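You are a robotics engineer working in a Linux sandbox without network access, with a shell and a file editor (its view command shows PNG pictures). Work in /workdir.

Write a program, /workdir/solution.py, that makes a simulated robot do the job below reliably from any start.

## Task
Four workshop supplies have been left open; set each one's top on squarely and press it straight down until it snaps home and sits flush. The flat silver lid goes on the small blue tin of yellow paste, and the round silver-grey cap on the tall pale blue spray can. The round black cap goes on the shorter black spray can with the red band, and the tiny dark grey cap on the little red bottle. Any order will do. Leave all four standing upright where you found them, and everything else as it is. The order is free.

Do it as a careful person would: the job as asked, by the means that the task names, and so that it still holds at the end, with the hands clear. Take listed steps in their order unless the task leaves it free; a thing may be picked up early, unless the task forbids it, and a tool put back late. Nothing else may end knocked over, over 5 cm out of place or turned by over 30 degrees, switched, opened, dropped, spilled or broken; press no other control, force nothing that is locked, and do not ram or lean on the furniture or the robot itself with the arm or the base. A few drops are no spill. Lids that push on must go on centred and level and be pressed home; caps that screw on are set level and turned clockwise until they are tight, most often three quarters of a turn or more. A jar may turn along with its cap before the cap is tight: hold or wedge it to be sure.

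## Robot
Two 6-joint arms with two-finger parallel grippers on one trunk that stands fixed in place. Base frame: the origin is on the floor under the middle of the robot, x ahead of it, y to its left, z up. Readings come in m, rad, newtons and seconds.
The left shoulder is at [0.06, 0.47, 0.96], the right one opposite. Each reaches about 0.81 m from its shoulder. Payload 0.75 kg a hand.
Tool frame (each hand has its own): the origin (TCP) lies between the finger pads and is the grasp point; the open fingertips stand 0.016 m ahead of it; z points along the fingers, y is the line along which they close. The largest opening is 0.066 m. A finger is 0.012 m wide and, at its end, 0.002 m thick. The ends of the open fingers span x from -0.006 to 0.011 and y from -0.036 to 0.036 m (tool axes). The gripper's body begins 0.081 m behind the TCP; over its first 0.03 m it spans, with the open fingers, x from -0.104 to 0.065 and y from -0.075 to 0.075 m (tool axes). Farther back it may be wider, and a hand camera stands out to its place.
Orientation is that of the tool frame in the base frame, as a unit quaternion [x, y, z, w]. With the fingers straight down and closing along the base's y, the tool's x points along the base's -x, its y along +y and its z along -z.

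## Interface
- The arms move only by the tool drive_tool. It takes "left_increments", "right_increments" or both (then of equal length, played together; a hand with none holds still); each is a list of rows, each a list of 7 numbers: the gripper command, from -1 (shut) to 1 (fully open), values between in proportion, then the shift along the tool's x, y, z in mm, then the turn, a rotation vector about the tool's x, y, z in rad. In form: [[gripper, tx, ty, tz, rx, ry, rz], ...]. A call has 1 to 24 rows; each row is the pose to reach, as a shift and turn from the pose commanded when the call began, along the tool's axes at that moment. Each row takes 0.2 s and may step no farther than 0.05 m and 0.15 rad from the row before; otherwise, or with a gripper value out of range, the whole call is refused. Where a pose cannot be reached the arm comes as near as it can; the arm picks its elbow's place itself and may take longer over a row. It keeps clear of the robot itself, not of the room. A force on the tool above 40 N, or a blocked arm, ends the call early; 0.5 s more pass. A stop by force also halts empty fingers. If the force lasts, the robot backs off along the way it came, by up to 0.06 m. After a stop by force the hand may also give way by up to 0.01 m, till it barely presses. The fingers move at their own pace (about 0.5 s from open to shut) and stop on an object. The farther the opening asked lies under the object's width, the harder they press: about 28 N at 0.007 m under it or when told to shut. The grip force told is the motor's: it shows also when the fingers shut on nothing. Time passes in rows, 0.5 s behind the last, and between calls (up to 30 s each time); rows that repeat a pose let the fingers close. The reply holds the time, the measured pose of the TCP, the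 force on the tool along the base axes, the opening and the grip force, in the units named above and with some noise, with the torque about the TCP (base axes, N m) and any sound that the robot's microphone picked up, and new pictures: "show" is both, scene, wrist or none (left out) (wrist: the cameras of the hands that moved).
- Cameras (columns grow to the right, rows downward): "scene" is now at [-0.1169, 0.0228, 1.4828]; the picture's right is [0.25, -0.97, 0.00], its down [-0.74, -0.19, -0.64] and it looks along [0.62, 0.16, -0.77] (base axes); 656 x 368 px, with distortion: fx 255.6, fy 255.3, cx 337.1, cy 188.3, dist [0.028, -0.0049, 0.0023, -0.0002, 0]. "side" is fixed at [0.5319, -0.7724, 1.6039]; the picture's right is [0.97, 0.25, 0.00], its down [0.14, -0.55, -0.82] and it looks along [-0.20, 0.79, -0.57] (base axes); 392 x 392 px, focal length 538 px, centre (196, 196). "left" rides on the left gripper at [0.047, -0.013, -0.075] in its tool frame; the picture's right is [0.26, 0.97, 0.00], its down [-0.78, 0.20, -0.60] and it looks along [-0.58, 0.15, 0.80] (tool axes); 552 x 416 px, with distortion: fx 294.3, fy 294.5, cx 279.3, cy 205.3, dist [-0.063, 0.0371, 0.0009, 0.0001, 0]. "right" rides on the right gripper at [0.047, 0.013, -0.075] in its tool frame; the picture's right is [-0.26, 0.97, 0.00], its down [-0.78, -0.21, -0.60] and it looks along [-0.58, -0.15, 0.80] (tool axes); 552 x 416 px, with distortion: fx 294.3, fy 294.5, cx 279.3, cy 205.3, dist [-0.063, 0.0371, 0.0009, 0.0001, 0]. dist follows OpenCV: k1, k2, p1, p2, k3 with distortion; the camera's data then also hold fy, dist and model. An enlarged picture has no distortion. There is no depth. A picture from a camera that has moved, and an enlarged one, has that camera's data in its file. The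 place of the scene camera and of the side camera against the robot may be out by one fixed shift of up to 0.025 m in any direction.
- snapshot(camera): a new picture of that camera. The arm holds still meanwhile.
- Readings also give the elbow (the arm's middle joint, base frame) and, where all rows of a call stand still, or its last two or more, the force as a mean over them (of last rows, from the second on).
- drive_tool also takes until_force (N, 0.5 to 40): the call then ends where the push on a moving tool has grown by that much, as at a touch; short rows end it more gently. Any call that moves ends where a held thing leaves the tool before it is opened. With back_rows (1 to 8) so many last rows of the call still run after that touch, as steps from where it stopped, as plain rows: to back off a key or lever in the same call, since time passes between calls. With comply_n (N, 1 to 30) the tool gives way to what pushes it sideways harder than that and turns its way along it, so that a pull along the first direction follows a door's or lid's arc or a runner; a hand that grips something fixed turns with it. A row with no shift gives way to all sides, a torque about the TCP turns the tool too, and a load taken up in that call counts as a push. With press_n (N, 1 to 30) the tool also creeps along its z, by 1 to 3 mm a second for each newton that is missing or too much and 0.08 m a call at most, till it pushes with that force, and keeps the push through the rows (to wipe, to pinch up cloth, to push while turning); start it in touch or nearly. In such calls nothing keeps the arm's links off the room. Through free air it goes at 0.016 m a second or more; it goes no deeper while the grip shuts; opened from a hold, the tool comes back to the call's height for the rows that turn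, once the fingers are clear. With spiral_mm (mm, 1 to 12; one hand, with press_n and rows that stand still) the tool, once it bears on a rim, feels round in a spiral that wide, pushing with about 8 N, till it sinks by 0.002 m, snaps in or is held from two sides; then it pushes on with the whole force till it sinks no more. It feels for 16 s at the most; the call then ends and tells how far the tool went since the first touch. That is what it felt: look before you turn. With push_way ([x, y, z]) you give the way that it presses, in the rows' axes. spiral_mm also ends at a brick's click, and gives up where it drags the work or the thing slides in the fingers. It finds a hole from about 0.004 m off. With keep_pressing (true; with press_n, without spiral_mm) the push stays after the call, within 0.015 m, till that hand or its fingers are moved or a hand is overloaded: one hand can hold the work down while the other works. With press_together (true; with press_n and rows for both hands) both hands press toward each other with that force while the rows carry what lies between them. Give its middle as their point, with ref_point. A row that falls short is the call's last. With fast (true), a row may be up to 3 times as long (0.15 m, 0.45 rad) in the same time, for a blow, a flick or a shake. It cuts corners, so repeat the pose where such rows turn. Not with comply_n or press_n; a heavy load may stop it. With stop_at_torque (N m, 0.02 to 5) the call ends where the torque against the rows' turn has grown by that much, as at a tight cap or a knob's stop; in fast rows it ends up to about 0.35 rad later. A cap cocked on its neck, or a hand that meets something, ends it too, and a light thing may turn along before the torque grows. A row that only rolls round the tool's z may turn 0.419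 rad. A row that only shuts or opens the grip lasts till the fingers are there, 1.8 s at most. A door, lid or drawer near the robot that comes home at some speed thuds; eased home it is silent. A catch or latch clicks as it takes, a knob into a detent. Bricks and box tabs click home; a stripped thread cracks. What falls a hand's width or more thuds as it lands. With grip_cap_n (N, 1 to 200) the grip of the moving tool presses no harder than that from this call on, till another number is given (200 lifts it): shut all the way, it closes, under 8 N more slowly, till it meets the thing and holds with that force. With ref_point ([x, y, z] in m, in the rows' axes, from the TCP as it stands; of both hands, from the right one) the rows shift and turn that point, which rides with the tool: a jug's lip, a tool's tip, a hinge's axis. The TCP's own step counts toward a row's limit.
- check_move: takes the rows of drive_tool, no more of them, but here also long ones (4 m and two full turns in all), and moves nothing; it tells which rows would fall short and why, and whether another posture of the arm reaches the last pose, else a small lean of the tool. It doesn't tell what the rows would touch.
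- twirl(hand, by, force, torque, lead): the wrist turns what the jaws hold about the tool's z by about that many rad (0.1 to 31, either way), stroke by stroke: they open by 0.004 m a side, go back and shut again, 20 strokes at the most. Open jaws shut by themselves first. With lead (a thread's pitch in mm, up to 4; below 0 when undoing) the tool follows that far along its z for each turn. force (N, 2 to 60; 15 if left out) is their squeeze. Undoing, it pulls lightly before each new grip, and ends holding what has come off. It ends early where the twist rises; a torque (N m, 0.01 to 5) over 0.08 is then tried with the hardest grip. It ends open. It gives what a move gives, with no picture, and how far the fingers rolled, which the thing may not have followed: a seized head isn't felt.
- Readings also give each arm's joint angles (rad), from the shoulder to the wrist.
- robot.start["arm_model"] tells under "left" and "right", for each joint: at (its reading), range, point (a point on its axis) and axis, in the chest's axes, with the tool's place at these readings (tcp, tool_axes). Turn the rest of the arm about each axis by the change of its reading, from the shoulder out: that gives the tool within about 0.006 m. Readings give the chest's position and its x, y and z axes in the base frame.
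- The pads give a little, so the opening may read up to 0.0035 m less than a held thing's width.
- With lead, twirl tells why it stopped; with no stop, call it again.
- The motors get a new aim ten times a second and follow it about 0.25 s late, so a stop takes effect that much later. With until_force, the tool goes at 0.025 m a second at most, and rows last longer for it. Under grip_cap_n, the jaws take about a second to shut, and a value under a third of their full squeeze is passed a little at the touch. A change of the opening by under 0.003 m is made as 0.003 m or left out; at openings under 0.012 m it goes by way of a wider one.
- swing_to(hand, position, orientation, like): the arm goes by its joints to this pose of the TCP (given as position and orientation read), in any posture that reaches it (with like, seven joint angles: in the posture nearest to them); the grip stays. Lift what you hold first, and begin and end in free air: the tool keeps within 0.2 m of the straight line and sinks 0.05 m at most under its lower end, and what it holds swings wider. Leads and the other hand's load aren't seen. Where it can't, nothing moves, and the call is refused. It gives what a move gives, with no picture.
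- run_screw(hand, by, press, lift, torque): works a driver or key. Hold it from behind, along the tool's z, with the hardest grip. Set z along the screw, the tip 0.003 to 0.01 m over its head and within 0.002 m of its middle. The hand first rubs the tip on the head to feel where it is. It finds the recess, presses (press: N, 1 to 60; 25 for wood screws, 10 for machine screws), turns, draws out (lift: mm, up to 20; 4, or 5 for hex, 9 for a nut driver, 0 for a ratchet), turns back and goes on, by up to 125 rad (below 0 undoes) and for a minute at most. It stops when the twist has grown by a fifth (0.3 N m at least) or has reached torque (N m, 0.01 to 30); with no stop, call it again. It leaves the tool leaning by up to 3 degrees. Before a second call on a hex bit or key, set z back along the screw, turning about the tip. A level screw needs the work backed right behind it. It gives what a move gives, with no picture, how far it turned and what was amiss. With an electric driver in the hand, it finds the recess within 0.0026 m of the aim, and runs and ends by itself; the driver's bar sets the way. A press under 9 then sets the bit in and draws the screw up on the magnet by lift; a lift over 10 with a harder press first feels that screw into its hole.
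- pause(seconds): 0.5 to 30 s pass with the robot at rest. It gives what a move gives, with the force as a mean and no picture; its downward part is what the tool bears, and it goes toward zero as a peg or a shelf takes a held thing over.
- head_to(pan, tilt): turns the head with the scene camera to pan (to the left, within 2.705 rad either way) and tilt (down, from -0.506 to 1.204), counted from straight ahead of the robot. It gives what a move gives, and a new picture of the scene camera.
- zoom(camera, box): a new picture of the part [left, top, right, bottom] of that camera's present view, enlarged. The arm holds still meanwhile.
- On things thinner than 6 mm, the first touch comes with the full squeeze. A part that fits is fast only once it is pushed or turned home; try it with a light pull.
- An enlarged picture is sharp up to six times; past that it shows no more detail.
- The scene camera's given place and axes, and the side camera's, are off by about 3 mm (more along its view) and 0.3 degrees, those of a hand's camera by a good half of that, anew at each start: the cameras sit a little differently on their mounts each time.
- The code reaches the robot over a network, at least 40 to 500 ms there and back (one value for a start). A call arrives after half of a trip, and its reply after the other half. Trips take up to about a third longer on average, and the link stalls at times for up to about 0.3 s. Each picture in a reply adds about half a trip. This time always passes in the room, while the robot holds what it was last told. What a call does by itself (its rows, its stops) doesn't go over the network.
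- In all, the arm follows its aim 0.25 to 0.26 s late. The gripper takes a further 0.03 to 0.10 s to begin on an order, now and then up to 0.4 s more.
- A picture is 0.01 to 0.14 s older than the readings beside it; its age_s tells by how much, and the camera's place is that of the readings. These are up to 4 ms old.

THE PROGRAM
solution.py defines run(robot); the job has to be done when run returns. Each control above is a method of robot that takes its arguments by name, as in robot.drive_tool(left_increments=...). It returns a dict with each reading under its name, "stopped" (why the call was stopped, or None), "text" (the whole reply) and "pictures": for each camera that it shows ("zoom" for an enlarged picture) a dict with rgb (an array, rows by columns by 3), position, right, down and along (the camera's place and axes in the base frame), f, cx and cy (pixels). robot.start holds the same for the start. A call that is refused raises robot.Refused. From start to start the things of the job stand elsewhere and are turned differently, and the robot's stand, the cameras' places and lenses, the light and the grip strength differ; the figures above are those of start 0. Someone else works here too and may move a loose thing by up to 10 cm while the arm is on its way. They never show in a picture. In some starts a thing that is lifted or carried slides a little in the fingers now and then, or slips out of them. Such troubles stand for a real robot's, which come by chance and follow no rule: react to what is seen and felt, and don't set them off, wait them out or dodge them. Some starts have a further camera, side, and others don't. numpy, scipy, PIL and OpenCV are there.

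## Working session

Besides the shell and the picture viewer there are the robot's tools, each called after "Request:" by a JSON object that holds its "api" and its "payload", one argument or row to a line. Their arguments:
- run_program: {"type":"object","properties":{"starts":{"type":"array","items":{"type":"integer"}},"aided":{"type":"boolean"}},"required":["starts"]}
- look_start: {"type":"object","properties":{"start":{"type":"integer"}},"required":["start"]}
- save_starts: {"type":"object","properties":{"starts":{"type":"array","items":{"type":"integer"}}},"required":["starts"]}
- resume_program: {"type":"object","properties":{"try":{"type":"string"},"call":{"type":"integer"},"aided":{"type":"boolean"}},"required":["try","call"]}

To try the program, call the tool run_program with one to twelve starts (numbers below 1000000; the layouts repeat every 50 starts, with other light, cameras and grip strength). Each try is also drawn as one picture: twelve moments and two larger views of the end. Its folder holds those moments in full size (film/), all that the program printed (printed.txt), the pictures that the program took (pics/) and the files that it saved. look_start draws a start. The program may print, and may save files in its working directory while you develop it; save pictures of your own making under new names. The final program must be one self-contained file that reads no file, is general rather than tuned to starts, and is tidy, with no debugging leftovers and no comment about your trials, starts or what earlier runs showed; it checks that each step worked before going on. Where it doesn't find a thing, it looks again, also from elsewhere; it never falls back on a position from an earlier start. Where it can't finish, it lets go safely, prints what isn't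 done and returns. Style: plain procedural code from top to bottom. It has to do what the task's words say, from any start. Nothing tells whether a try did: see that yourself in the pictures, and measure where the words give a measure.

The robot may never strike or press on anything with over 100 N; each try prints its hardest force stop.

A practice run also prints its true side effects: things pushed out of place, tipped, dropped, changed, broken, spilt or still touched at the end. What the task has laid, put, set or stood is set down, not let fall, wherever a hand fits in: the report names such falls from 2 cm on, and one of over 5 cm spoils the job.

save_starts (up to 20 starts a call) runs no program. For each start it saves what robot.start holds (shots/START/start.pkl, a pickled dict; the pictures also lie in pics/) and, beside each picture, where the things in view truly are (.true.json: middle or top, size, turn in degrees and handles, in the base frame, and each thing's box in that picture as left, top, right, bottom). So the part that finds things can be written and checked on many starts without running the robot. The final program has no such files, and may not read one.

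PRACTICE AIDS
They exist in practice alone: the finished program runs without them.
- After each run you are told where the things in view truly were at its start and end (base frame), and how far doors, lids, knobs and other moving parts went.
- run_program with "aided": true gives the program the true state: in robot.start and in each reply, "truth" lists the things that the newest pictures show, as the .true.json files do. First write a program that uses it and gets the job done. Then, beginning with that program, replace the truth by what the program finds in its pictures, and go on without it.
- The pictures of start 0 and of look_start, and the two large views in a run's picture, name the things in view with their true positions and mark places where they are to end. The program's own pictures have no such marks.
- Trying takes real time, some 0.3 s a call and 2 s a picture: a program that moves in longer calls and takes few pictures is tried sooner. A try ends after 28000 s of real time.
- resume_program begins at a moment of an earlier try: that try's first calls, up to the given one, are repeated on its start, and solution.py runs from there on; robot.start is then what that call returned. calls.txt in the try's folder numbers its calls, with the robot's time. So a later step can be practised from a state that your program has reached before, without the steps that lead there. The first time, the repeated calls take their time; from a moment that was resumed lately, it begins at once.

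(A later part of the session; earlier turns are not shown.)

```bash
cd /workdir && cat src/p8*; cat src/p6*
```

```text
# ---------------------------------------------------------------- the job

MOST_TRIES = 12  # steps spent on each top


def find(job, picture, thing):
    """Look for a thing where it was and all over the bench; True if it shows.

    A top that has been carried may also lie on its base, and the lid may lean on whatever it fell beside."""
    def around(frame, reach):
        return frame[:2, 3] - reach, frame[:2, 3] + reach

    def try_out(low, high, level, favour, *tilts):
        frame, score = search(job, picture, thing, np.maximum(low, (bench_front(job) - 5 * MM, -1)), high, level, *tilts)
        unmoved = score and thing.frame is not None and norm(frame[:3, 3] - thing.frame[:3, 3]) < 4 * MM
        job.found.append('%s%s:%.2f' % (thing.name[:3] + thing.name[-2:] if favour == level == 0 else '', '^' * bool(level > 0) + '/' * len(tilts), score))  #dev
        if score > thing.least_score * (0.7 if unmoved else 1):
            finds.append((score + favour, frame, level))

    finds = []
    try_out(*WORK_AREA, 0.0, 0.0)
    if thing.frame is not None:
        try_out(*around(thing.frame, 5 * MM), thing.level, 0.03 + 0.1 * bool(thing.level))
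    if thing.carried:
        try_out(*around(thing.base.frame, (110 if thing.done else 33) * MM), thing.seat, 0.1)
    for prop in job.things.values() if thing.carried and thing.prints and not thing.done else ():
        if (prop is not thing and prop.frame is not None and not prop.level and norm(prop.frame[:2, 3] - thing.frame[:2, 3]) < 0.15
                and all(score < 0.88 + 0.1 * bool(level) for score, _, level in finds)):
            try_out(*around(prop.frame, prop.radius + 30 * MM), 0.0, -0.03, LEANINGS)
    if finds:
        _, thing.frame, thing.level = max(finds, key=lambda found: found[0])
    if finds and thing.carried:
        thing.done &= thing.level > 0
        if thing.done:
            thing.base.frame = standing(*thing.frame[:2, 3], yaw_of(thing.frame if thing.yaws > 1 else thing.base.frame))
    job.found.append('|' if finds else '!|')  #dev
    return bool(finds)


def find_things(job):
    """Bring the places of all things up to date; for what the head does not see, the hands look from all sides."""
    picture, held = take_survey(job), [arm.held for arm in job.arms.values() if arm.held]
    if not held:
        mark_bare_bench(job, picture)
    job.found = []  #dev
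    for thing in sorted(job.things.values(), key=lambda thing: not thing.carried):
        covered = any(top.base is thing and top.level for top in job.tops)
        leant_on = any(top.base is thing and top.carried and top.seen and leans(top.frame) for top in job.tops)
        thing.seen = covered or any(thing is top for top in held) or find(job, picture, thing) or leant_on
    log('FOUND', draw(job, picture, [t for t in job.things.values() if t.frame is not None]), *job.found)  #dev
    sought = [thing for top in job.tops if not top.done for thing in (top, top.base) if not thing.seen and thing.searches < 2]
    for arm in job.arms.values():
        for q in viewpoints(arm) if arm.ready and not held else ():
            if not all(thing.seen for thing in sought):
                go(job, arm, q)
                picture = hand_picture(job, arm)
                picture = stitched([enlarged(job, picture, corner, 1.9) for corner in itertools.product((0, 1e4), repeat=2)])
                job.found = []  #dev
                for thing in sought:
                    thing.seen = thing.seen or find(job, picture, thing)
                log('SOUGHT', draw(job, picture, [t for t in job.things.values() if t.frame is not None]), *job.found)  #dev
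        park(job, arm)
    for thing in sought:
        thing.searches += not (thing.seen or held)


def follow(job, thing):
    """Take a thing's new place if the head sees that it has been moved."""
    before = thing.frame
    find(job, take_survey(job), thing)
    log(' follow', *job.found[-3:], (thing.frame[:3, 3] - before[:3, 3]) / MM)  #dev
    if norm(thing.frame[:3, 3] - before[:3, 3]) < 5 * MM:
        thing.frame = before


def park(job, arm):
    if not arm.held and np.abs(arm.q - parked(arm)).max() > 0.1:
        go(job, arm, parked(arm))
    return True


def finish_carrying(job, arm, setting):
    """Set the held top on its base if that is wanted and can be done, else put it down."""
    top = arm.held
    if setting and (top.base.seen or top.base.doubted is None) and np.isfinite(plan_setting(job, arm, top, inv(top.in_hand))[0]):
        put_on(job, arm, top)
    else:
        put_down(job, arm, top)


def work_on(job):
    """Take the next step of the job; False if there is none left that can be taken."""
    for arm in job.arms.values():
        if arm.held:
            arm.held.tries += 1
            if arm.held.tries < MOST_TRIES:
                look_at_held(job, arm, arm.held, needed=False)
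                finish_carrying(job, arm, arm.held.failures < 3)
            else:
                leave(job, arm)
            return True
    best = None
    for top in job.tops:
        if top.seen and top.base.seen and not top.done and top.tries < MOST_TRIES and (best is None or best[1].cost > 15):
            plan = plan_step(job, top)
            if plan.cost < (best[1].cost if best else np.inf):
                best = top, plan
    if best is None:
        return False
    job.top, plan = best
    log('==', job.top.name, 'push' if plan.pushing else 'set' if plan.setting else 'move', plan.text, 't %.0f' % job.reply["time_s"])  #dev
    job.top.tries += 1
    if plan.pushing:
        push_home(job, job.top, plan)
    elif plan.shoving:
        shove(job, job.top, plan)
    else:
        pick_up(job, job.top, plan)
        follow(job, job.top.base)
        finish_carrying(job, plan.arm, plan.setting)
    return True


def recover(job, arm):
    """After a trouble: open the hand unless it carries its top, and rise clear."""
    top = arm.held
    if top and (top.done or not holds(arm)):
        top.level = top.seat * top.done
        top.frame = standing(*(true_tool(job, arm) @ top.in_hand)[:2, 3], yaw_of(top.frame), top.level)
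        let_go(job, arm, top)
    elif top:
        rise(job, arm, np.clip(BENCH + top.base.height + top.hover - (true_tool(job, arm) @ top.in_hand)[2, 3], 5 * MM, 35 * MM))
    elif true_tool(job, arm)[2, 3] < BENCH + 0.23:
        rise(job, arm, 35 * MM)


def leave(job, arm):
    """Put down what the hand still holds, on what is below it if there is no better place, and park."""
    if arm.held:
        attempt(job, put_down, arm, arm.held)
    if arm.held:
        top = arm.held
        frame = true_tool(job, arm) @ top.in_hand
        over_base = norm(frame[:2, 3] - top.base.frame[:2, 3]) < top.base.radius + top.radius
        below, level = (top.base.frame, top.seat + 3 * MM) if over_base else (frame, 0.0)
        lower_to(job, arm, top, standing(*below[:2, 3], yaw_of(frame), level))
    park(job, arm)


def attempt(job, step, *arguments):
    """Take a step; if it goes wrong, say so, free the hands and return None."""
    try:
        return step(job, *arguments)
    except (Trouble, job.robot.Refused) as trouble:
        print("Trouble:", trouble)
        log('TROUBLE', trouble, job.reply["time_s"], [a.gap for a in job.arms.values()])  #dev
    if job.top:
        job.top.failures += 1
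    for arm in job.arms.values():
        try:
            recover(job, arm)
        except (Trouble, job.robot.Refused) as trouble:
            print("Trouble:", trouble)
    return None


def prepare(job):
    """Park the arms, survey the bench and calibrate the cameras and the arms against it."""
    for arm in job.arms.values():
        travel(job, arm, [parked(arm)])
    job.survey = take_survey(job)
    mark_bare_bench(job, job.survey)
    for arm in job.arms.values():
        calibrate_arm(job, arm)
    return any(arm.ready for arm in job.arms.values())


def run(robot):
    things = describe_things()
    job = SimpleNamespace(robot=robot, arms={hand: describe_arm(robot.start, hand) for hand in HANDS}, things=things,
                          tops=[things[name] for name in ("lid", "tiny cap", "black cap", "silver cap")], top=None,
                          errors=np.zeros(48), spread=np.diag(np.square(SCENE_SPREAD + 2 * ARM_SPREAD)),
                          random=np.random.default_rng(0))
    note(job, robot.start)
    for arm in job.arms.values():
        arm.aim = arm.q
        seat_camera(job, tagged(robot.start["pictures"][arm.name], arm))
    if attempt(job, prepare) or attempt(job, prepare):
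        for _ in range(len(job.tops) * (MOST_TRIES + 1)):
            attempt(job, find_things)
            if attempt(job, work_on) is False:
                break
            for arm in job.arms.values():
                any(attempt(job, park, arm) for _ in range(4))
        for arm in job.arms.values():
            attempt(job, leave, arm)
    for top in job.tops:
        print("The %s is %s the %s." % (top.name, "fast on" if top.done else "NOT fast on", top.base.name))
    log('END', [top.done for top in job.tops], job.reply["time_s"], time.process_time())  #dev


# ---------------------------------------------------------------- planning

WORK_AREA = np.array([(0.3, -0.6), (0.8, 0.6)])
ALL_TURNS = np.arange(72) * np.pi / 36
BLIND_PITCH = 60 * DEG  # beyond this the hand's camera no longer sees what stands under the held top
SHOVE = np.linspace(-48, 15, 7) * MM  # where the fingertips stand, from a lid's first middle, as they shove it along its length
SHOVE_GAP, SHOVE_REACH = 22 * MM, 39 * MM  # their opening, and how far the lid's middle lies ahead of them
CLUTTER = (0.63, 0.66, 0.76, 0.86), (0, 0.035, 0.045, 0.45)  # how high other things rise toward the back of the bench


def block(xs, ys, zs):
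    """Points on the faces of a box given in mm, at most 14 mm apart."""
    steps = [np.linspace(low, high, int((high - low) / 14) + 2) for low, high in (xs, ys, zs)]
    points = np.stack(np.meshgrid(*steps), -1).reshape(-1, 3)
    return points[np.any((points == points.min(0)) | (points == points.max(0)), 1)] * MM


FINGER_POINTS = np.vstack([block((back, front), (0, thick), (z, z)) for z, back, front, thick in (
    (15.8, -2, 10, 2), (4, -6, 12, 7), (-10, -11, 15, 13), (-25, -16, 18, 20), (-40, -21, 21, 25), (-57, -26, 28, 27))])
PALM_POINTS = np.vstack([block((-30, 25), (-75, 75), (-100, -78)), block((40, 65), (-25, 25), (-100, -80)),
                         block((-40, 20), (-30, 30), (-145, -100)), block((-115, -60), (-22, 22), (-140, -95))])
LIMB_RADII = np.array([32, 30, 30, 30, 28, 24, 20, 20, 20, 20, 28, 38, 38]) * MM  # from the hand to the elbow
TIP = np.array([(-1.2, 0, 15.8), (9.3, 0, 15.8)]) * MM
CAMERA_CORNER = np.array([65, 0, -80]) * MM


def from_core(thing, dx, dy):
    """How far points lie from a thing's core, seen from above, given their offsets from its middle."""
    if thing.core.any():
        (cos, sin), (length, width) = unit(thing.frame[:2, 0]).tolist(), thing.core.tolist()
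        dx, dy = np.maximum(np.abs(cos * dx + sin * dy) - length, 0), np.maximum(np.abs(cos * dy - sin * dx) - width, 0)
    return np.sqrt(dx ** 2 + dy ** 2)


def clearance(job, arm, q, opening, beside=(), load=None):
    """How far the arm stays from the bench and the things, for each row of joint readings.

    The load is a top with its frame in the hand. It and the fingers may touch the things beside them, and the bench."""
    errors = job.errors[arm.errors]
    elbow, wrist, axes, tip = links(arm, bent(arm, errors, q))
    fingers = np.vstack([(FINGER_POINTS + (0, opening / 2, 0)) * (1, side, 1) for side in (-1, 1)])
    if load:
        fingers = np.vstack([fingers, placed(load[1], load[0].skin)])
    points = np.vstack([fingers, PALM_POINTS]) @ np.swapaxes(axes, 1, 2) + tip[:, None]
    limbs = [wrist + 0.04 * axes[..., 2]] + [wrist + share * (elbow - wrist) for share in np.linspace(0, 1, len(LIMB_RADII) - 1)]
    points = np.concatenate([points, np.stack(limbs, 1)], 1) + errors[15:18]
    x, y, z = points.transpose(2, 0, 1).astype(np.float32, order="C")
    least = z - BENCH - np.interp(x, *CLUTTER).astype(np.float32)
    if beside:
        least[:, :len(fingers)] = 1
    for thing in job.things.values():
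        if thing.frame is not None and not (load and thing is load[0]):
            first = len(fingers) if any(thing is other for other in beside) else 0
            place = thing.frame[:3, 3].tolist()
            away = from_core(thing, x[:, first:] - place[0], y[:, first:] - place[1])
            for radius, height in thing.bulk.tolist() if away.min() < 0.12 else ():
                out, over = away - radius, z[:, first:] - (place[2] + height)
                gap = np.sqrt(np.maximum(out, 0) ** 2 + np.maximum(over, 0) ** 2) + np.minimum(np.maximum(out, over), 0)
                least[:, first:] = np.minimum(least[:, first:], gap)
    least[:, -len(limbs):] -= LIMB_RADII
    return least.min(1)


def awkwardness(arm, q):
    """A cost for postures near the end of the arm's reach, a straight wrist or a joint's limit."""
    margin = np.minimum(q - arm.limits[:, 0], arm.limits[:, 1] - q).min(-1)
    elbow, wrist = q[..., 2] - arm.bend, q[..., 4]
    cost = (np.maximum(0.2 / np.maximum(elbow - 0.15, 0.01) ** 2 - 0.5, 0) + 8 * np.maximum(0.55 - wrist, 0) ** 2
            + 10 * np.maximum(0.3 - margin, 0) ** 2 + 0.1 * q[..., 3] ** 2)
    return np.where((elbow < 0.2) | (wrist < 0.2) | (margin < 0.07), np.inf, cost)


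def grip_frame(top, pitch, pushing=False):
    """The tool in the top's axes when its fingertips, leaning by pitch, grip the top or push on its middle."""
    axes = hand_frame((0, 0, 0), 0, pitch)
    tips = placed(axes, TIP)
    lowest = tips[tips[:, 2].argmin()]
    if pushing:
        return shifted(axes, UP * top.height - lowest - (tips.mean(0) - lowest) * (1, 0, 0) * np.exp(-pitch / (8 * DEG)))
    contact = lowest + (tips.mean(0) - lowest) * np.cos(pitch) ** 2
    rise = max(top.tip_height - lowest[2], top.soft * (9 * MM - placed(axes, CAMERA_CORNER)[2]))
    return shifted(axes, (2 * MM * np.sin(pitch) - contact[0], 0, min(rise, top.height - 8 * MM * top.soft - lowest[2])))


def bench_grip(top, in_hand):
    """The tool against the spot where its top is set down: the top is level, or leans as far as keeps the camera off the bench."""
    for lean in np.arange(0, 31, 3) * DEG:
        grip = shifted(resting(top, pose(turn((0, lean, 0)), (0, 0, 0)), 0.0), -UP * BENCH) @ inv(in_hand)
        if placed(grip, CAMERA_CORNER)[2] > 7 * MM:
            break
    return grip


def opening_for(top):
    return min(top.width + 14 * MM, FULL_GAP)


def tightness(room):
    return np.where(room < 3 * MM, np.inf, np.maximum(25 * MM - room, 0) ** 2 / (10 * MM) ** 2)


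def heading_costs(job, arm, top, grip, spot, turns, heights, load):
    """What it costs the hand to come straight down on a frame, for each turn of the top against that frame."""
    q = joints_for(job, arm, [[raised(spot, height, turned) @ grip for height in heights] for turned in turns])
    costs = awkwardness(arm, q).max(1) + np.abs(q[:, 0, 3] - q[:, -1, 3])
    possible = np.isfinite(costs)
    if possible.any():
        beside = (top, top.base) if heights[0] or spot[2, 3] > BENCH + 3 * MM else (top,)
        room = clearance(job, arm, q[possible].reshape(-1, 6), opening_for(top), beside, load)
        costs[possible] += tightness(room.reshape(-1, len(heights)).min(1))
    return costs


def best_heading(job, arm, top, grip, spot, heights, load=None, any_way=False):
    turns = ALL_TURNS if any_way or top.yaws == 1 else np.array([0, np.pi])
    costs = heading_costs(job, arm, top, grip, spot, turns, heights, load)
    return costs.min(), turns[costs.argmin()]


def rolls(top):
    """The angles about its long side at which the hand may meet a top over its base, each with its cost."""
    angles = (0, -7, 7, -11, 11, -15, 15) if top.yaws > 1 else (0,)
    return [(angle * DEG, 2 * bool(angle) + (angle / 10) ** 2) for angle in angles]


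def plan_setting(job, arm, top, grip):
    """The best way to bring a gripped top down on its base: (cost, turn against the base, roll).

    Where the hand cannot bring the lid down level, it lays it on with one long edge first."""
    best = np.inf, 0.0, 0.0
    for roll, cost in rolls(top):
        if cost < best[0]:
            more, turned = best_heading(job, arm, top, hinged(roll, -np.sign(roll) * top.width / 2) @ grip, top.base.frame,
                                        (top.seat, top.base.height + top.hover), (top, inv(grip)))
            best = min(best, (cost + more, turned, roll))
    return best


def plan_grip(job, top, taking=True, setting=True, pushing=False):
    """The best hand, grip and heading for taking a top, for setting it on, for both, or for pushing it home.

    After a failed try the costs are shuffled a little, so that another way gets its turn."""
    best = SimpleNamespace(cost=np.inf, setting=setting, pushing=pushing, shoving=0)
    flat = top.yaws > 1 and not pushing
    offsets = np.array((0, -12, 12, -24, 24)[:1 if not flat else 3 if setting else 5]) * MM
    pitches = np.arange(*(6, 73) if not flat else (-21, 46) if setting else (-36, 55), 3) * DEG
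    arms = [arm for arm in job.arms.values() if arm.ready]
    angles = rolls(top) if flat and top.level else [(0, 0)]
    for (roll, cost), offset, arm, pitch in itertools.product(angles, offsets, arms, pitches):
        grip = hinged(roll, np.sign(roll) * top.width / 2) @ shifted(grip_frame(top, pitch, pushing), (offset, 0, 0))
        cost += 2 * (pitch - top.pitch) ** 2 + (pitch < 0) + 12 * max(pitch - BLIND_PITCH, 0) * (not pushing)
        cost += abs(offset) / (8 * MM) + job.random.uniform(0, min(top.failures, 2))
        turned = 0.0
        if cost < best.cost and taking:
            more, turned = best_heading(job, arm, top, grip, top.frame, (0, top.height + 8 * MM), any_way=pushing)
            cost += 0.6 * more
        if cost < best.cost and setting:
            cost += plan_setting(job, arm, top, grip)[0]
        if cost < best.cost:
            vars(best).update(cost=cost, arm=arm, grip=grip, turned=turned)
            best.text = '%s%s p%3.0f r%3.0f h%4.0f c%4.1f' % (arm.name[0], '%3.0f' % (offset / MM), pitch / DEG, roll / DEG, ((turned + yaw_of(top.frame)) / DEG + 180) % 360 - 180, cost)  #dev
    return best


def along(top, turned, distance, height=0.0):
    """The level frame on the bench at a distance along a top's length, with the top's axes turned."""
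    return standing(*top.frame[:2, 3], yaw_of(top.frame) + turned, height) @ pose(np.eye(3), (distance, 0, 0))


def plan_shove(job, top):
    """The best hand, grip and way for shoving a lid by one of its ends to where the fingers can get round it."""
    best, front = SimpleNamespace(cost=np.inf), bench_front(job)
    arms = [arm for arm in job.arms.values() if arm.ready]
    for arm, turned, way, pitch in itertools.product(arms, (0, np.pi), (-1, 1), np.arange(-27, 55, 3) * DEG):
        grip, end = grip_frame(top, pitch), along(top, turned, way * (SHOVE[-1] + SHOVE_REACH))
        q = joints_for(job, arm, [along(top, turned, way * distance) @ grip for distance in SHOVE])
        cost = 2 * (pitch - top.pitch) ** 2 + awkwardness(arm, q).max() + job.random.uniform(0, min(top.tries, 2))
        if cost < best.cost and -way * pitch < 28 * DEG and end[0, 3] > front + top.radius:
            load = top, inv(grip) @ pose(np.eye(3), (way * SHOVE_REACH, 0, 0))
            cost += 0.3 * tightness(clearance(job, arm, q, SHOVE_GAP, (top,)).min())
            cost += 0.3 * tightness(clearance(job, arm, q[1:], SHOVE_GAP, (top,), load).min() + 8 * MM)
            cost += 5 * (1 - is_bare(job, placed(end, top.skin)[:, :2]).mean())
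            cost += min(best_heading(job, arm, top, grip, end, (0, top.height + 8 * MM))[0], 10)
            if cost < best.cost:
                best = SimpleNamespace(cost=cost, arm=arm, grip=grip, turned=turned, shoving=way, pushing=False)
                best.setting = False; best.text = 'SHOVE %s %d p%3.0f h%4.0f c%4.1f' % (arm.name[0], way, pitch / DEG, ((turned + yaw_of(top.frame)) / DEG + 180) % 360 - 180, cost)  #dev
    return best


def plan_step(job, top):
    """What to do next with a top: push it home, set it on, or first carry or shove it to a better place."""
    if top.level and not top.pushed:
        push = plan_grip(job, top, setting=False, pushing=True)
        if np.isfinite(push.cost):
            return push
    best = plan_grip(job, top)
    if best.cost > 3:
        move = plan_grip(job, top, setting=False)
        if move.cost > 15 and top.core.any() and not top.level:
            move = min(move, plan_shove(job, top), key=lambda plan: plan.cost)
        move.cost += plan_grip(job, top, taking=False).cost + 2 * top.tries
        if move.cost < best.cost:
            move.cost += 3 if move.shoving else 1 + min(free_spot(job, move.arm, top, inv(move.grip))[0], 50)
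        best = min(best, move, key=lambda plan: plan.cost)
    return best


def free_spot(job, arm, top, in_hand):
    """A frame on bare bench at which a top can be set down, and from which it is best taken to its base: (cost, frame)."""
    grip, ideal, best = bench_grip(top, in_hand), plan_grip(job, top, taking=False), (np.inf, None)
    heights, load = (0, top.height + 8 * MM), (top, in_hand)
    for place in itertools.product(np.arange(bench_front(job) + 0.045, 0.58, 0.025), np.arange(*WORK_AREA[:, 1], 0.03)):
        if is_bare(job, place + ring(0, 1, 1, 1)[:, :2] * np.tile([0.015, 0.035], 16)[:, None]).mean() > 0.9:
            costs = heading_costs(job, arm, top, grip, standing(*place), ALL_TURNS, heights, load)
            costs += 5 * norm(top.frame[:2, 3] - place)
            if costs.min() < best[0] and np.isfinite(ideal.cost):
                again = np.minimum(heading_costs(job, ideal.arm, top, ideal.grip, standing(*place), ALL_TURNS, heights, load), 30)
                costs += np.minimum(again, np.roll(again, len(again) // 2)) if top.yaws > 1 else again.min()
            if costs.min() < best[0]:
                best = costs.min(), standing(*place, ALL_TURNS[costs.argmin()])
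    return best


def waypoints(job, arm, goal, count, berth):
    """Postures at random about both ends of a way and between them, most of them raised, with a load level.

    With a berth (m) they all lie that much higher and nearer to the robot, and the load may tilt."""
    shares = np.clip(job.random.uniform(-0.5, 1.5, (count, 1)), 0, 1)
    plain = arm.q + shares * (goal - arm.q)
    frames = np.array([shifted(forward(arm, q), (-berth / 2, 0, berth)) for q in plain])
    if arm.held and not berth:
        frames = np.array([upright(frame @ arm.held.in_hand) for frame in frames]) @ inv(arm.held.in_hand)
    sizes = job.random.uniform(0.01, 0.2, (count, 1))
    shifts = sizes * job.random.normal((-0.2, 0, 0.4), 0.5, (count, 3))
    frames[:, :3, 3] += np.where(job.random.random((count, 3)) < 0.3, 0, shifts)
    q = inverse(arm, frames, 0.45)
    q[:, [3, 5]] = np.where(np.abs(q - plain) < 2, q, plain)[:, [3, 5]]
    return np.clip(q, *(arm.limits + (0.07, -0.07)).T)


def route(job, arm, goal):
    """Joint angles that lead to the goal well clear of everything; a load is kept level, over the bench and at the goal's height."""
    load = arm.held and (arm.held, arm.held.in_hand)
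    opening, ends, barred = arm.gap if load else arm.opening, np.array([arm.q, goal]), 1e5
    end_room, end_tips, front = clearance(job, arm, ends, opening, load=load), links(arm, ends)[3], bench_front(job)

    def tolls(q):
        room, (_, _, axes, tips) = clearance(job, arm, q, opening, load=load), links(arm, q)
        away = norm(tips[:, None] - end_tips, axis=-1)
        needed = np.minimum(np.minimum(np.maximum(end_room, 0) + 0.05 * away, end_room + 0.4 * away).min(1) - 2 * MM, 8 * MM)
        toll = 1 + (np.maximum(35 * MM - room, 0) / (10 * MM)) ** 2 + 2 * np.minimum(awkwardness(arm, q), 50)
        toll += barred * (room < needed)
        if load:
            toll += np.abs(tips[:, 2] - end_tips[1, 2]) / 0.015 + 8 * (tips[:, 0] < front + 0.02)
            toll += 30 * (1 - axes[:, 2] @ load[1][:3, 2])
        return toll

    def apart(first, last):
        return norm(links(arm, first)[3] - links(arm, last)[3], axis=-1) + 0.05 * norm(first - last, axis=-1)

    for count, berth in ((120, 0.0), (360, 0.0), (120, 0.15)):
        nodes = np.vstack([ends, waypoints(job, arm, goal, count, berth)])
        at_nodes = tolls(nodes)
        nodes, at_nodes = nodes[at_nodes < barred], at_nodes[at_nodes < barred]
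        costs = apart(nodes[:, None], nodes[None]) * np.sqrt(np.outer(at_nodes, at_nodes)) + 0.05
        checked, best, least = set(), None, barred / 1000
        while len(checked) < 3 * count:
            before, path = dijkstra(costs, indices=0, return_predecessors=True)[1], [1]
            while path[0]:
                path.insert(0, before[path[0]])
            legs = list(zip(path, path[1:]))
            fresh = set(legs) - checked
            for a, b in fresh:
                q = np.linspace(nodes[a], nodes[b], int(np.abs(nodes[b] - nodes[a]).max() / 0.025) + 3)
                costs[a, b] = costs[b, a] = (apart(q[1:], q[:-1]).sum() + 0.01) * tolls(q).mean() + 0.05
            checked |= fresh
            total = sum(costs[leg] for leg in legs)
            if total < least:
                best, least = nodes[path[1:]], total
            if not fresh:
                break
        if best is not None:
            job.dbg = '%.2f n%d legs%d' % (least, len(checked), len(best))  #dev
            return best
    raise Trouble("the %s arm finds no clear way" % arm.name)
```

```bash
cd /workdir && python - <<'E'
L=[l.split() for l in open('runs/039_start47/calls.txt')]
out=[];prev=None
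for l in L:
    n=l[3] if len(l)>3 else '?'
    if n=='zoom': n='z'
    if prev and prev[0]==n: prev[3]+=1; prev[4]=l[1]
    else:
        prev=[n,l[0],l[1],1,l[1]]; out.append(prev)
print(' | '.join('%s#%s@%s x%d'%(p[0][:5],p[1],p[2],p[3]) for p in out if float(p[2])>400))
E
tail -3 runs/039_start47/calls.txt; ls runs/039_start47/pics | wc -l
```

```text
drive#255@400.8 x10 | z#265@412.0 x1 | drive#266@414.1 x10 | z#276@425.1 x1 | drive#277@426.3 x8 | z#285@437.1 x1 | drive#286@439.2 x2 | z#288@440.8 x1 | head_#289@442.1 x1 | z#290@442.4 x8 | drive#298@450.3 x5 | z#303@457.1 x1 | drive#304@458.6 x11 | z#315@471.4 x1 | drive#316@472.9 x6 | z#322@480.2 x1 | drive#323@481.5 x8 | z#331@491.7 x1 | drive#332@493.2 x37 | head_#369@545.1 x1 | z#370@545.4 x8 | drive#378@566.0 x4 | z#382@574.9 x1 | drive#383@576.9 x5 | z#388@582.1 x1 | drive#389@584.2 x3 | z#392@586.6 x1 | drive#393@588.1 x8 | z#401@598.9 x1 | drive#402@600.9 x2 | z#404@602.3 x1 | head_#405@603.6 x1 | z#406@604.0 x8 | drive#414@610.6 x5 | z#419@618.8 x1 | head_#420@620.2 x1 | z#421@620.5 x8 | drive#429@624.8 x7 | head_#436@633.5 x1 | z#437@633.9 x8 | drive#445@645.2 x1 | z#446@645.5 x1 | drive#447@647.2 x2 | head_#449@649.7 x1 | z#450@650.0 x8 | drive#458@661.8 x1 | z#459@662.2 x1 | drive#460@663.9 x2 | head_#462@666.5 x1 | z#463@666.8 x8 | drive#471@678.8 x1 | z#472@679.3 x1 | drive#473@683.2 x2 | head_#475@685.7 x1 | z#476@686.0 x8 | drive#484@699.6 x1 | z#485@700.0 x1 | drive#486@704.0 x2 | head_#488@706.5 x1 | z#489@706.8 x8 | drive#497@718.7 x1 | z#498@719.2 x1 | drive#499@724.0 x4 | z#503@731.0 x1 | drive#504@732.7 x7 | head_#511@752.1 x1 | z#512@752.4 x8 | drive#520@771.5 x3 | z#523@778.5 x1 | drive#524@781.0 x10 | z#534@792.0 x1 | drive#535@794.0 x4 | z#539@797.7 x1 | drive#540@799.0 x4 | z#544@805.2 x1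 | drive#545@807.2 x2 | z#547@808.7 x1 | head_#548@810.1 x1 | z#549@810.4 x8 | drive#557@816.8 x4 | z#561@823.5 x1 | head_#562@824.9 x1 | z#563@825.2 x8 | drive#571@830.1 x2 | head_#573@832.6 x1 | z#574@832.9 x8 | drive#582@845.7 x1 | z#583@846.1 x1 | drive#584@851.4 x4 | z#588@858.7 x1 | drive#589@860.6 x7 | head_#596@878.4 x1 | z#597@878.7 x8 | drive#605@898.4 x4 | z#609@906.5 x1 | drive#610@908.9 x10 | z#620@920.0 x1 | drive#621@922.1 x9 | z#630@932.1 x1 | drive#631@933.5 x8 | z#639@944.4 x1 | drive#640@946.5 x2 | z#642@948.0 x1 | head_#643@949.3 x1 | z#644@949.6 x8 | drive#652@957.5 x4 | z#656@964.6 x1 | head_#657@966.0 x1 | z#658@966.4 x8 | drive#666@971.2 x2 | head_#668@973.7 x1 | z#669@974.0 x8 | drive#677@986.6 x1 | z#678@987.0 x1 | drive#679@991.4 x2 | head_#681@993.9 x1 | z#682@994.2 x8 | drive#690@1008.0 x1 | z#691@1008.4 x1 | drive#692@1013.9 x4 | z#696@1020.8 x1 | drive#697@1022.7 x7 | head_#704@1042.0 x1 | z#705@1042.3 x8 | drive#713@1062.2 x4 | z#717@1071.3 x1 | drive#718@1073.8 x10 | z#728@1084.8 x1 | drive#729@1086.9 x10 | z#739@1098.2 x1 | drive#740@1099.5 x8 | z#748@1110.2 x1 | drive#749@1112.3 x2 | z#751@1113.8 x1 | head_#752@1115.2 x1 | z#753@1115.5 x8 | drive#761@1122.5 x4 | z#765@1128.4 x1 | head_#766@1129.8 x1 | z#767@1130.0 x8 | drive#775@1134.6 x11 | z#786@1146.5 x1 | drive#787@1147.9 x11 | z#798@1160.4 x1 | drive#799@1161.9 x6 | z#805@1169.6 x1 | drive#806@1170.9 x39 | head_#845@1224.7 x1 | z#846@1225.0 x8
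851 1226.5 s zoom
852 1226.8 s zoom
853 1227.2 s zoom
788
```

```bash
cd /workdir && cat mk.py; cat dev_log.py; sed -n 1,214p src/p1_geom.py
```

```text
import glob,sys
def source(dev=False):
    s=''.join(open(f).read() for f in sorted(glob.glob('/workdir/src/p*.py')))
    return s if dev else ''.join(l for l in s.splitlines(True) if not l.rstrip().endswith('#dev'))
if __name__=='__main__':
    s=source(len(sys.argv)>1)
    for f in sys.argv[1:]: s+='\n\n'+open(f).read()
    open('/workdir/solution.py','w').write(s)
    compile(s,'solution.py','exec')
import pickle, time
np.set_printoptions(precision=1,suppress=True,linewidth=200)
LOG=open('log.txt','w'); MOVES=open('moves.txt','w')
def log(*a): LOG.write(' '.join(('%.2f'%x if isinstance(x,float) else str(x)) for x in a)+'\n'); LOG.flush()
NAMES={'flux tin':'tin','zinc spray can':'blue can','glue activator can':'black can','threadlock bottle':'bottle','zinc spray can cap':'silver cap','glue activator can cap':'black cap','flux tin lid':'lid','threadlock cap':'tiny cap'}
def true_things(reply):
    t=reply.get('truth') or []
    if isinstance(t,dict): t=t.get('things',t)
    return {NAMES.get(x['name'],x['name']):x for x in t}
def tru(job,*names):
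    t=true_things(job.reply)
    return ' '.join('%s:%s t%s y%s'%(n[:9],(np.array(t[n]['centre'])*1000).round().astype(int),t[n].get('tilt'),t[n].get('yaw')) for n in names if n in t)
def mmdeg(d): return np.r_[d[:3]/MM,d[3:]/DEG]
NPIC=[0]
def draw(job,p,things,tag=''):
    cam=true_camera(job,p); im=np.ascontiguousarray(p['rgb'][:,:,::-1]); im=(255*(im/255.)**.75).astype(np.uint8)
    for th in things:
        fr=th.frame@swelling(th,th.swell); pts,n=outline(p,cam,parts_at(th,fr),fr,blockers_of(job,p,th),160); px=project(p,cam,placed(fr,pts))
        if not len(px): continue
        d,cl=nearest_edges(p,px,n,1.5)
        for (u,v),g in zip(px,cl*np.exp(-.5*(d/1.2)**2)): cv2.circle(im,(int(u*16),int(v*16)),16,(0,int(255*g),int(255*(1-g))),-1,cv2.LINE_AA,4)
    if im.shape[1]>1000: im=cv2.resize(im,None,fx=.6,fy=.6,interpolation=cv2.INTER_AREA)
    NPIC[0]+=1; cv2.putText(im,'%d %s'%(NPIC[0],tag),(4,16),0,.5,(0,255,255),1); cv2.imwrite('d%03d.jpg'%NPIC[0],im)
    q={k:v for k,v in p.items() if k not in('edges','tints','arm','covered')}; q['arm']=p['arm'].name if p['arm'] else None
    pickle.dump(dict(picture=q,errors=job.errors,frames={n:t.frame for n,t in job.things.items()},names=[t.name for t in things],truth=true_things(job.reply),tag=tag,mounts={h:a.mount for h,a in job.arms.items()},level={n:t.level for n,t in job.things.items()},swell={n:t.swell for n,t in job.things.items()},in_hand={n:getattr(t,'in_hand',None) for n,t in job.things.items()}),open('d%03d.pkl'%NPIC[0],'wb'))
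    return NPIC[0]

def sounds(job):
    return {k:v for k,v in job.reply.items() if not k.startswith(('left','right','chest','head')) and k not in('text','pictures','truth','time_s','stopped')}

def relative(top,f=None):
    f=top.frame if f is None else f; b=top.base.frame; h=(inv(b)@f)[2,3]
    return np.r_[(f[:3,3]-placed(b,UP*h))[:2]/MM,h/MM,(f[:2,2]-b[:2,2])/DEG,((yaw_of(f)-yaw_of(b))/DEG+90)%180-90 if top.yaws>1 else 0]
"""Put the tops back on four workshop supplies and press each one home.

The head surveys the bench, and the arms and their cameras are calibrated against that picture.
Then, for one top after another: find all things afresh by fitting their shapes to a new survey,
plan a grip, pick the top up, measure how it sits in the fingers, centre it over its base and
press it down until it is heard to snap. A top that slips out is looked for and taken again.
"""

import itertools
from types import SimpleNamespace

import cv2
import numpy as np
from numpy.linalg import inv, norm
from scipy.sparse.csgraph import dijkstra
from scipy.spatial import ConvexHull
from scipy.spatial.transform import Rotation

MM = 0.001
DEG = np.pi / 180
BENCH = 0.9  # height of the bench top; the calibration takes up any difference
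UP = np.array([0.0, 0.0, 1.0])
HANDS = ("left", "right")


# ---------------------------------------------------------------- geometry

def unit(v):
    return v / norm(v, axis=-1, keepdims=True)


def turn(vector):
    return cv2.Rodrigues(np.array(vector, float))[0]


def turn_vector(rotation):
    return Rotation.from_matrix(rotation).as_rotvec()


def pose(rotation, place):
    frame = np.eye(4)
    frame[:3, :3], frame[:3, 3] = rotation, place
    return frame


def nudged(frame, change):
    """The frame shifted by change[:3] and turned about its origin by change[3:]."""
    return pose(turn(change[3:]) @ frame[:3, :3], frame[:3, 3] + change[:3])


def shifted(frame, shift):
    return pose(frame[:3, :3], frame[:3, 3] + shift)


def difference(frame, other):
    """The change that takes other to frame."""
    return np.r_[frame[:3, 3] - other[:3, 3], turn_vector(frame[:3, :3] @ other[:3, :3].T)]


def placed(frame, points):
    return points @ frame[:3, :3].T + frame[:3, 3]


def standing(x, y, yaw=0.0, height=0.0):
    return pose(turn(UP * yaw), (x, y, BENCH + height))


def yaw_of(frame):
    return np.arctan2(frame[1, 0], frame[0, 0])


def upright(frame, rise=0.0, turned=0.0):
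    """The level frame straight above this one, turned against it."""
    return pose(turn(UP * (yaw_of(frame) + turned)), frame[:3, 3] + UP * rise)


def raised(frame, rise=0.0, turned=0.0):
    """The frame moved along its own z and turned about it."""
    return frame @ pose(turn(UP * turned), UP * rise)


def leans(frame):
    return frame[2, 2] < np.cos(3 * DEG)


def hinged(angle, y):
    """The turn about a line that runs along x at this y."""
    return pose(turn((angle, 0, 0)), (0, y, 0)) @ pose(np.eye(3), (0, -y, 0))


def given_camera(picture):
    axes = np.array([picture["right"], picture["down"], picture["along"]]).T
    return pose(turn(turn_vector(axes)), picture["position"])


def project(picture, camera, points):
    seen = (points - camera[:3, 3]) @ camera[:3, :3]
    depth = np.maximum(seen[..., 2], 1e-4)
    x, y = seen[..., 0] / depth, seen[..., 1] / depth
    if "dist" in picture:
        k1, k2, p1, p2, k3 = picture["dist"]
        r2 = np.minimum(x * x + y * y, 3.0)
        gain = 1 + r2 * (k1 + r2 * (k2 + r2 * k3))
        x, y = (x * gain + 2 * p1 * x * y + p2 * (r2 + 2 * x * x),
                y * gain + p1 * (r2 + 2 * y * y) + 2 * p2 * x * y)
    return np.stack([picture["cx"] + picture["f"] * x,
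                     picture["cy"] + picture.get("fy", picture["f"]) * y], -1)


def sight_lines(picture):
    """The line of sight of every pixel, in the camera's own axes."""
    rows, columns = picture["rgb"].shape[:2]
    pixels = np.stack(np.meshgrid(np.arange(columns), np.arange(rows)), -1).astype(float)
    lens = np.array([[picture["f"], 0, picture["cx"]],
                     [0, picture.get("fy", picture["f"]), picture["cy"]], [0, 0, 1]])
    flat = cv2.undistortPoints(pixels.reshape(-1, 1, 2), lens, np.array(picture.get("dist", [0.0] * 5)))
    return np.dstack([flat.reshape(rows, columns, 2), np.ones((rows, columns))])


def on_bench(camera, lines):
    ways = lines @ camera[:3, :3].T
    return camera[:3, 3] + ways * ((BENCH - camera[2, 3]) / np.minimum(ways[..., 2:], -1e-3))


def in_picture(picture, pixels, border=0):
    rows, columns = picture["rgb"].shape[:2]
    return np.all((pixels >= border) & (pixels <= np.array([columns, rows]) - 1 - border), -1)


def sample(image, pixels):
    pixels = pixels.astype(np.float32)
    return cv2.remap(image, pixels[..., 0], pixels[..., 1], cv2.INTER_LINEAR)


def slopes(function, size, step=1e-5):
    """The derivatives at zero of a function of a vector, along a new last axis."""
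    here = function(np.zeros(size))
    return np.stack([(function(change * step) - here) / step for change in np.eye(size)], -1)


# ---------------------------------------------------------------- the arms' kinematics

def about_y(angle):
    c, s, o = np.cos(angle), np.sin(angle), np.zeros_like(angle)
    return np.stack([c, o, s, o, o + 1, o, -s, o, c], -1).reshape(np.shape(angle) + (3, 3))


def about_z(angle):
    c, s, o = np.cos(angle), np.sin(angle), np.zeros_like(angle)
    return np.stack([c, -s, o, s, c, o, o, o, o + 1], -1).reshape(np.shape(angle) + (3, 3))


def describe_arm(start, hand):
    """Link lengths, limits and camera mount of one arm, with its state for the control."""
    model, joints = start["arm_model"][hand], [0, 1, 3, 4, 5, 6]
    chest = np.array(start["chest position"])
    shoulder, elbow, wrist = (chest + model["point"][k] for k in (1, 3, 5))
    tool = pose(turn(turn_vector(np.array(model["tool_axes"]).T)), chest + model["tcp"])
    mirror = np.sign(model["axis"][0][2])
    signs = np.array([mirror, 1, 1, mirror, 1, mirror])
    joint_angles = signs * np.array(model["at"])[joints]
    upper = (elbow - shoulder) @ about_z(joint_angles[0])
    return SimpleNamespace(
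        name=hand, shoulder=shoulder, limits=np.array(model["range"])[joints],
        lengths=(norm(upper), norm(wrist - elbow), norm(tool[:3, 3] - wrist)),
        bend=np.arctan2(upper[0], upper[2]) - joint_angles[1],
        mount=inv(tool) @ given_camera(start["pictures"][hand]),
        errors=np.arange(21) + 6 + 21 * HANDS.index(hand),
        aim=None, way=np.array([0, 1.0, 0, 0, 0, 0]), opening=0.066, held=None, ready=False, calibrated_at=joint_angles)


def links(arm, q):
    """Elbow, wrist, tool axes and tool point for joint angles of any leading shape."""
    waist = about_z(q[..., 0])
    elbow = arm.shoulder + arm.lengths[0] * (waist @ about_y(q[..., 1] + arm.bend))[..., 2]
    forearm = waist @ about_y(q[..., 1] + q[..., 2])
    wrist = elbow + arm.lengths[1] * forearm[..., 2]
    axes = forearm @ about_z(q[..., 3]) @ about_y(q[..., 4]) @ about_z(q[..., 5])
    return elbow, wrist, axes, wrist + arm.lengths[2] * axes[..., 2]


def forward(arm, q):
    return pose(*links(arm, q)[2:])


def jacobian(arm, q):
    elbow, wrist, axes, tip = links(arm, q)
    across = about_z(q[0])[:, 1]
    hinges = np.array([UP, across, across, unit(wrist - elbow), axes @ about_z(-q[5])[:, 1], axes[:, 2]])
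    points = np.array([arm.shoulder, arm.shoulder, elbow, wrist, wrist, wrist])
    return np.vstack([np.cross(hinges, tip - points).T, hinges.T])


def inverse(arm, frames, least_bend=0.0):
    """Joint angles for tool frames of any leading shape; out of reach, the elbow keeps its least bend."""
    upper, fore, hand = arm.lengths
    wrist = frames[..., :3, 3] - hand * frames[..., :3, 2] - arm.shoulder
    waist = np.arctan2(wrist[..., 1], wrist[..., 0])
    elbow = np.arccos(np.clip((np.sum(wrist ** 2, -1) - upper ** 2 - fore ** 2) / (2 * upper * fore), -1, np.cos(least_bend)))
    slope = (np.arctan2(norm(wrist[..., :2], axis=-1), wrist[..., 2])
             - np.arctan2(fore * np.sin(elbow), upper + fore * np.cos(elbow)))
    rest = np.swapaxes(about_z(waist) @ about_y(slope + elbow), -1, -2) @ frames[..., :3, :3]
    return np.stack([waist, slope - arm.bend, elbow + arm.bend,
                     np.arctan2(rest[..., 1, 2], rest[..., 0, 2]),
                     np.arccos(np.clip(rest[..., 2, 2], -1, 1)),
                     np.arctan2(rest[..., 2, 1], -rest[..., 2, 0])], -1)


def weight_torques(arm, q):
    """About what each joint bears of the arm's own weight (N m)."""
    elbow, wrist, _, tip = links(arm, q)
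    out = about_z(q[..., 0])[..., 0]
    upper, fore, hand = (np.sum(link * out, -1) for link in (elbow - arm.shoulder, wrist - elbow, tip - wrist))
    return np.stack([0 * hand, 20 * upper + 12 * fore + 2.5 * hand, 12 * fore + 2.5 * hand, 0 * hand, 2.5 * hand, 0 * hand], -1)
```

```bash
cd /workdir && ls runs/039_start47/pics | awk -F_ '{print $0}' | grep -v zoom | grep png | sort -n | tail -70 | tr '\n' ' '; ls runs/039_start47/film; cat resume_stub.py | head -30
```

```text
273_scene.png 286_left.png 298_left.png 309_left.png 319_left.png 322_left.png 324_scene.png 337_left.png 350_left.png 357_left.png 366_left.png 407_scene.png 419_right.png 426_right.png 430_right.png 439_right.png 442_right.png 444_scene.png 457_right.png 459_scene.png 475_scene.png 484_right.png 488_scene.png 497_right.png 501_scene.png 510_right.png 514_scene.png 523_right.png 527_scene.png 536_right.png 541_right.png 551_scene.png 562_right.png 573_right.png 579_right.png 584_right.png 587_right.png 589_scene.png 601_right.png 603_scene.png 614_scene.png 623_right.png 628_right.png 638_scene.png 650_right.png 661_right.png 672_right.png 681_right.png 684_right.png 686_scene.png 698_right.png 700_scene.png 711_scene.png 720_right.png 724_scene.png 733_right.png 738_right.png 747_scene.png 759_right.png 770_right.png 781_right.png 791_right.png 794_right.png 796_scene.png 808_right.png 810_scene.png 829_right.png 841_right.png 848_right.png 890_scene.png 00_0s.png
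01_50s.png
02_143s.png
03_231s.png
04_342s.png
05_604s.png
06_666s.png
07_810s.png
08_878s.png
09_974s.png
10_1190s.png
11_1227s.png
import base64
START0=pickle.loads(base64.b64decode('gASVuwoAAAAAAAB9lCiMCWFybV9tb2RlbJR9lCiMBGxlZnSUfZQojAJhdJRdlChHvyZIQOFxn4BHv9V4A0bcXWRHAAAAAAAAAABHP/leC04R28tHP0yCFsYVIqdHP/5nq3VkMCtHAAAAAAAAAABljAVyYW5nZZRdlChdlChHwAhvRJEpiJBHQAhvRJEpiJBlXZQoR7/9CtA9mpVCRz/zjDTBqKxcZV2UKEcAAAAAAAAAAEcAAAAAAAAAAGVdlChHP6HfuTibUgBHQAjagElme19lXZQoR8AIb0SRKYiQR0AIb0SRKYiQZV2UKEe//VJUYKpkw0dAAZfG+9Jz1mVdlChHwAhvRJEpiJBHQAhvRJEpiJBlZYwFcG9pbnSUXZQoXZQoRz+uuFHrhR64Rz/eFHrhR64UR7+ooJAt4A0bZV2UKEc/rrhR64UeuEc/3hR64UeuFEcAAAAAAAAAAGVdlChHP664UeuFHrhHP94UeuFHrhRHAAAAAAAAAABlXZQoRz+R64UeuFHsRz/eFHrhR64URz/TYraufVZtZV2UKEc/yojOcDr7f0c/3hR64UeuFEc/12yLQ5WBBmVdlChHP9NVmz0HyEtHP94UeuFHrhRHP9lwo9cKPXFlXZQoRz/TRtxdY4hmRz/eFHrhR64URz/SvTw2ETQFZWWMBGF4aXOUXZQoXZQoRwAAAAAAAAAARwAAAAAAAAAAR7/wAAAAAAAAZV2UKEe/Gjbi6xxDLUc/8AAAAAAAAEcAAAAAAAAAAGVdlChHAAAAAAAAAABHAAAAAAAAAABHAAAAAAAAAABlXZQoR78aNuLrHEMtRz/wAAAAAAAARwAAAAAAAAAAZV2UKEe/7l41P3ztkUe/Gjbi6xxDLUe/1C+De0ojOmVdlChHPxo24uscQy1HP/AAAAAAAABHv0o24uscQy1lXZQoRz+BnOB19v0iRz9KNuLrHEMtRz/wAAAAAAAAZWWMBnNsaWRlc5RdlCiJiYmJiYmJZYwDdGNwlF2UKEc/0ztkWhysCEc/3hLXcxj8UEc/yVGCqZML4WWMCXRvb2xfYXhlc5RdlChdlChHv/AAAAAAAABHv0OpKjBVMmFHP3/y5I6Kcd5lXZQoR79DqSowVTJhRz/wAAAAAAAAR79KNuLrHEMtZV2UKEe/f/Lkjopx3ke/Sjbi6xxDLUe/8AAAAAAAAGVldYwFcmlnaHSUfZQoaAVdlChHP+tqveP7vXtHP5r7fpD/lyRHAAAAAAAAAABHP/HIatLcsUZHvyZIQOFxn4BHQAAZUDMeOn5HP+tSflIVdoplaAddlChdlChHwAhvRJEpiJBHQAhvRJEpiJBlXZQoR7/9CtA9mpVCRz/zjDTBqKxcZV2UKEcAAAAAAAAAAEcAAAAAAAAAAGVdlChHP6HfuTibUgBHQAjagElme19lXZQoR8AIb0SRKYiQR0AIb0SRKYiQZV2UKEe//VJUYKpkw0dAAZfG+9Jz1mVdlChHwAhvRJEpiJBHQAhvRJEpiJBlZWgQXZQoXZQoRz+uuFHrhR64R7/eFHrhR64UR7+ok3S8an76ZV2UKEc/rrhR64UeuEe/3hR64UeuFEcAAAAAAAAAAGVdlChHP664UeuFHrhHv94UeuFHrhRHAAAAAAAAAABlXZQoRz+6rNnoPkJbR7/a0OVgQYk3Rz/TF1jiGWUsZV2UKEc/zItDlYEGJUe/0gkC3gDRt0c/2HX2/SH/LmVdlChHP9IUeuFHrhRHv8tKIznA6+5HP9smF8G9pRJlXZQoRz/SCqZML4N7R7/LYRNATqSpRz/UcrAgxJumZWVoGV2UKF2UKEcAAAAAAAAAAEcAAAAAAAAAAEc/8AAAAAAAAGVdlChHv+gvg3tKIzpHP+T0HyEtdzJHAAAAAAAAAABlXZQoRwAAAAAAAAAARwAAAAAAAAAARwAAAAAAAAAAZV2UKEe/6C+De0ojOkc/5PQfIS13MkcAAAAAAAAAAGVdlChHP+MFUyYXwb5HP+XztkWhysFHP9raufVZs9BlXZQoR7/oLrHEMspYRz/k9PDYRNAUR78qNuLrHEMtZV2UKEe/docrAgxJuke/e3F1jiGWU0e/8AAAAAAAAGVlaCJdlCiJiYmJiYmJZWgkXZQoRz/SBBiTdLxqR7/LdLxqfvnbRz/MvGp++dsjZWgmXZQoXZQoR7/wAAAAAAAAR79hNATqSowVRz9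zQE6kqMFVZV2UKEe/YgW8AaNuL0c/8AAAAAAAAEe/e3F1jiGWU2VdlChHv3NATqSowVVHv3txdY4hllNHv/AAAAAAAABlZXV1jA5jaGVzdCBwb3NpdGlvbpRdlChHgAAAAAAAAABHvxo24uscQy1HP+65I6Kcd5pljAhwaWN0dXJlc5R9lCiMBGxlZnSUfZQojAhwb3NpdGlvbpSMFm51bXB5Ll9jb3JlLm11bHRpYXJyYXmUjAxfcmVjb25zdHJ1Y3SUk5SMBW51bXB5lIwHbmRhcnJheZSTlEsAhZRDAWKUh5RSlChLAUsDhZRoVowFZHR5cGWUk5SMAmY4lImIh5RSlChLA4wBPJROTk5K/////0r/////SwB0lGKJQxhB8WPMXUvQP3Noke18P90/qz5XW7G/8z+UdJRijAVyaWdodJRoVWhYSwCFlGhah5RSlChLAUsDhZRoYolDGJXUCWgibNC/IbByaJHt7j9hMlUwKqlDP5R0lGKMBGRvd26UaFVoWEsAhZRoWoeUUpQoSwFLA4WUaGKJQxi62or9ZffoP9UJaCJseMo/at5xio7k4j+UdJRijAVhbG9uZ5RoVWhYSwCFlGhah5RSlChLAUsDhZRoYolDGKjGSzeJQeI/2/l+arx0wz9PQBNhw9Ppv5R0lGKMAWaUR0ByZMzMzMzNjAJjeJRHQHF0zMzMzM2MAmN5lEdAaamZmZmZmowCZnmUR0ByaAAAAAAAjARkaXN0lGhVaFhLAIWUaFqHlFKUKEsBSwWFlGhiiUMoVOOlm8QgsL+t+lxtxf6iP5LLf0i/fU0/LUMc6+I2Gj8AAAAAAAAAAJR0lGKMBW1vZGVslIwGcmFkaWFslIwFYWdlX3OURz+fvnbItDlYdYwFcmlnaHSUfZQojAhwb3NpdGlvbpRoVWhYSwCFlGhah5RSlChLAUsDhZRoYolDGHuDL0ymCs4/ZRniWBe3yb9HA3gLJCj0P5R0lGKMBXJpZ2h0lGhVaFhLAIWUaFqHlFKUKEsBSwOFlGhiiUMYl/+Qfvs60D9PHhZqTfPuP/yp8dJNYoC/lHSUYowEZG93bpRoVWhYSwCFlGhah5RSlChLAUsDhZRoYolDGF3+Q/rt6+g/3+ALk6mCyb9kzF1LyAfjP5R0lGKMBWFsb25nlGhVaFhLAIWUaFqHlFKUKEsBSwOFlGhiiUMYCYofY+5a4j9/arx0kxjEvwskKH6Muem/lHSUYmh8R0ByZMzMzMzNjAJjeJRHQHF0zMzMzM2MAmN5lEdAaamZmZmZmowCZnmUR0ByaAAAAAAAjARkaXN0lGhVaFhLAIWUaFqHlFKUKEsBSwWFlGhiiUMoVOOlm8QgsL+t+lxtxf6iP5LLf0i/fU0/LUMc6+I2Gj8AAAAAAAAAAJR0lGKMBW1vZGVslIwGcmFkaWFslIwFYWdlX3OURz+euFHrhR64dXV1Lg=='))

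def resumed(robot):
    things = describe_things()
    job = SimpleNamespace(robot=robot, arms={hand: describe_arm(START0, hand) for hand in HANDS}, things=things,
                          tops=[things[name] for name in ("lid", "tiny cap", "black cap", "silver cap")], top=None,
                          errors=np.zeros(48), spread=np.diag(np.square(SCENE_SPREAD + 2 * ARM_SPREAD)), random=np.random.default_rng(0))
    note(job, robot.start); job.found=[]
    for arm in job.arms.values(): arm.aim=arm.q; arm.ready=True
    return job
```

```bash
cd /workdir && python - <<'E'
import cv2,numpy as np
d='runs/039_start47/pics/'
a=[cv2.imread(d+f) for f in ('457_right.png','484_right.png','601_right.png','720_right.png','808_right.png','829_right.png')]
top=np.vstack([np.hstack(a[:3]),np.hstack(a[3:])])
b=[cv2.imread('runs/039_start47/film/'+f) for f in ('06_666s.png','09_974s.png')]
print([x.shape for x in b])
b=np.hstack([cv2.resize(x[:int(x.shape[0]*.6),int(x.shape[1]*.35):],(828,430)) for x in b])
cv2.imwrite('v/a.png',np.vstack([top,b]))
E
```

```text
[(400, 640, 3), (400, 640, 3)]
```

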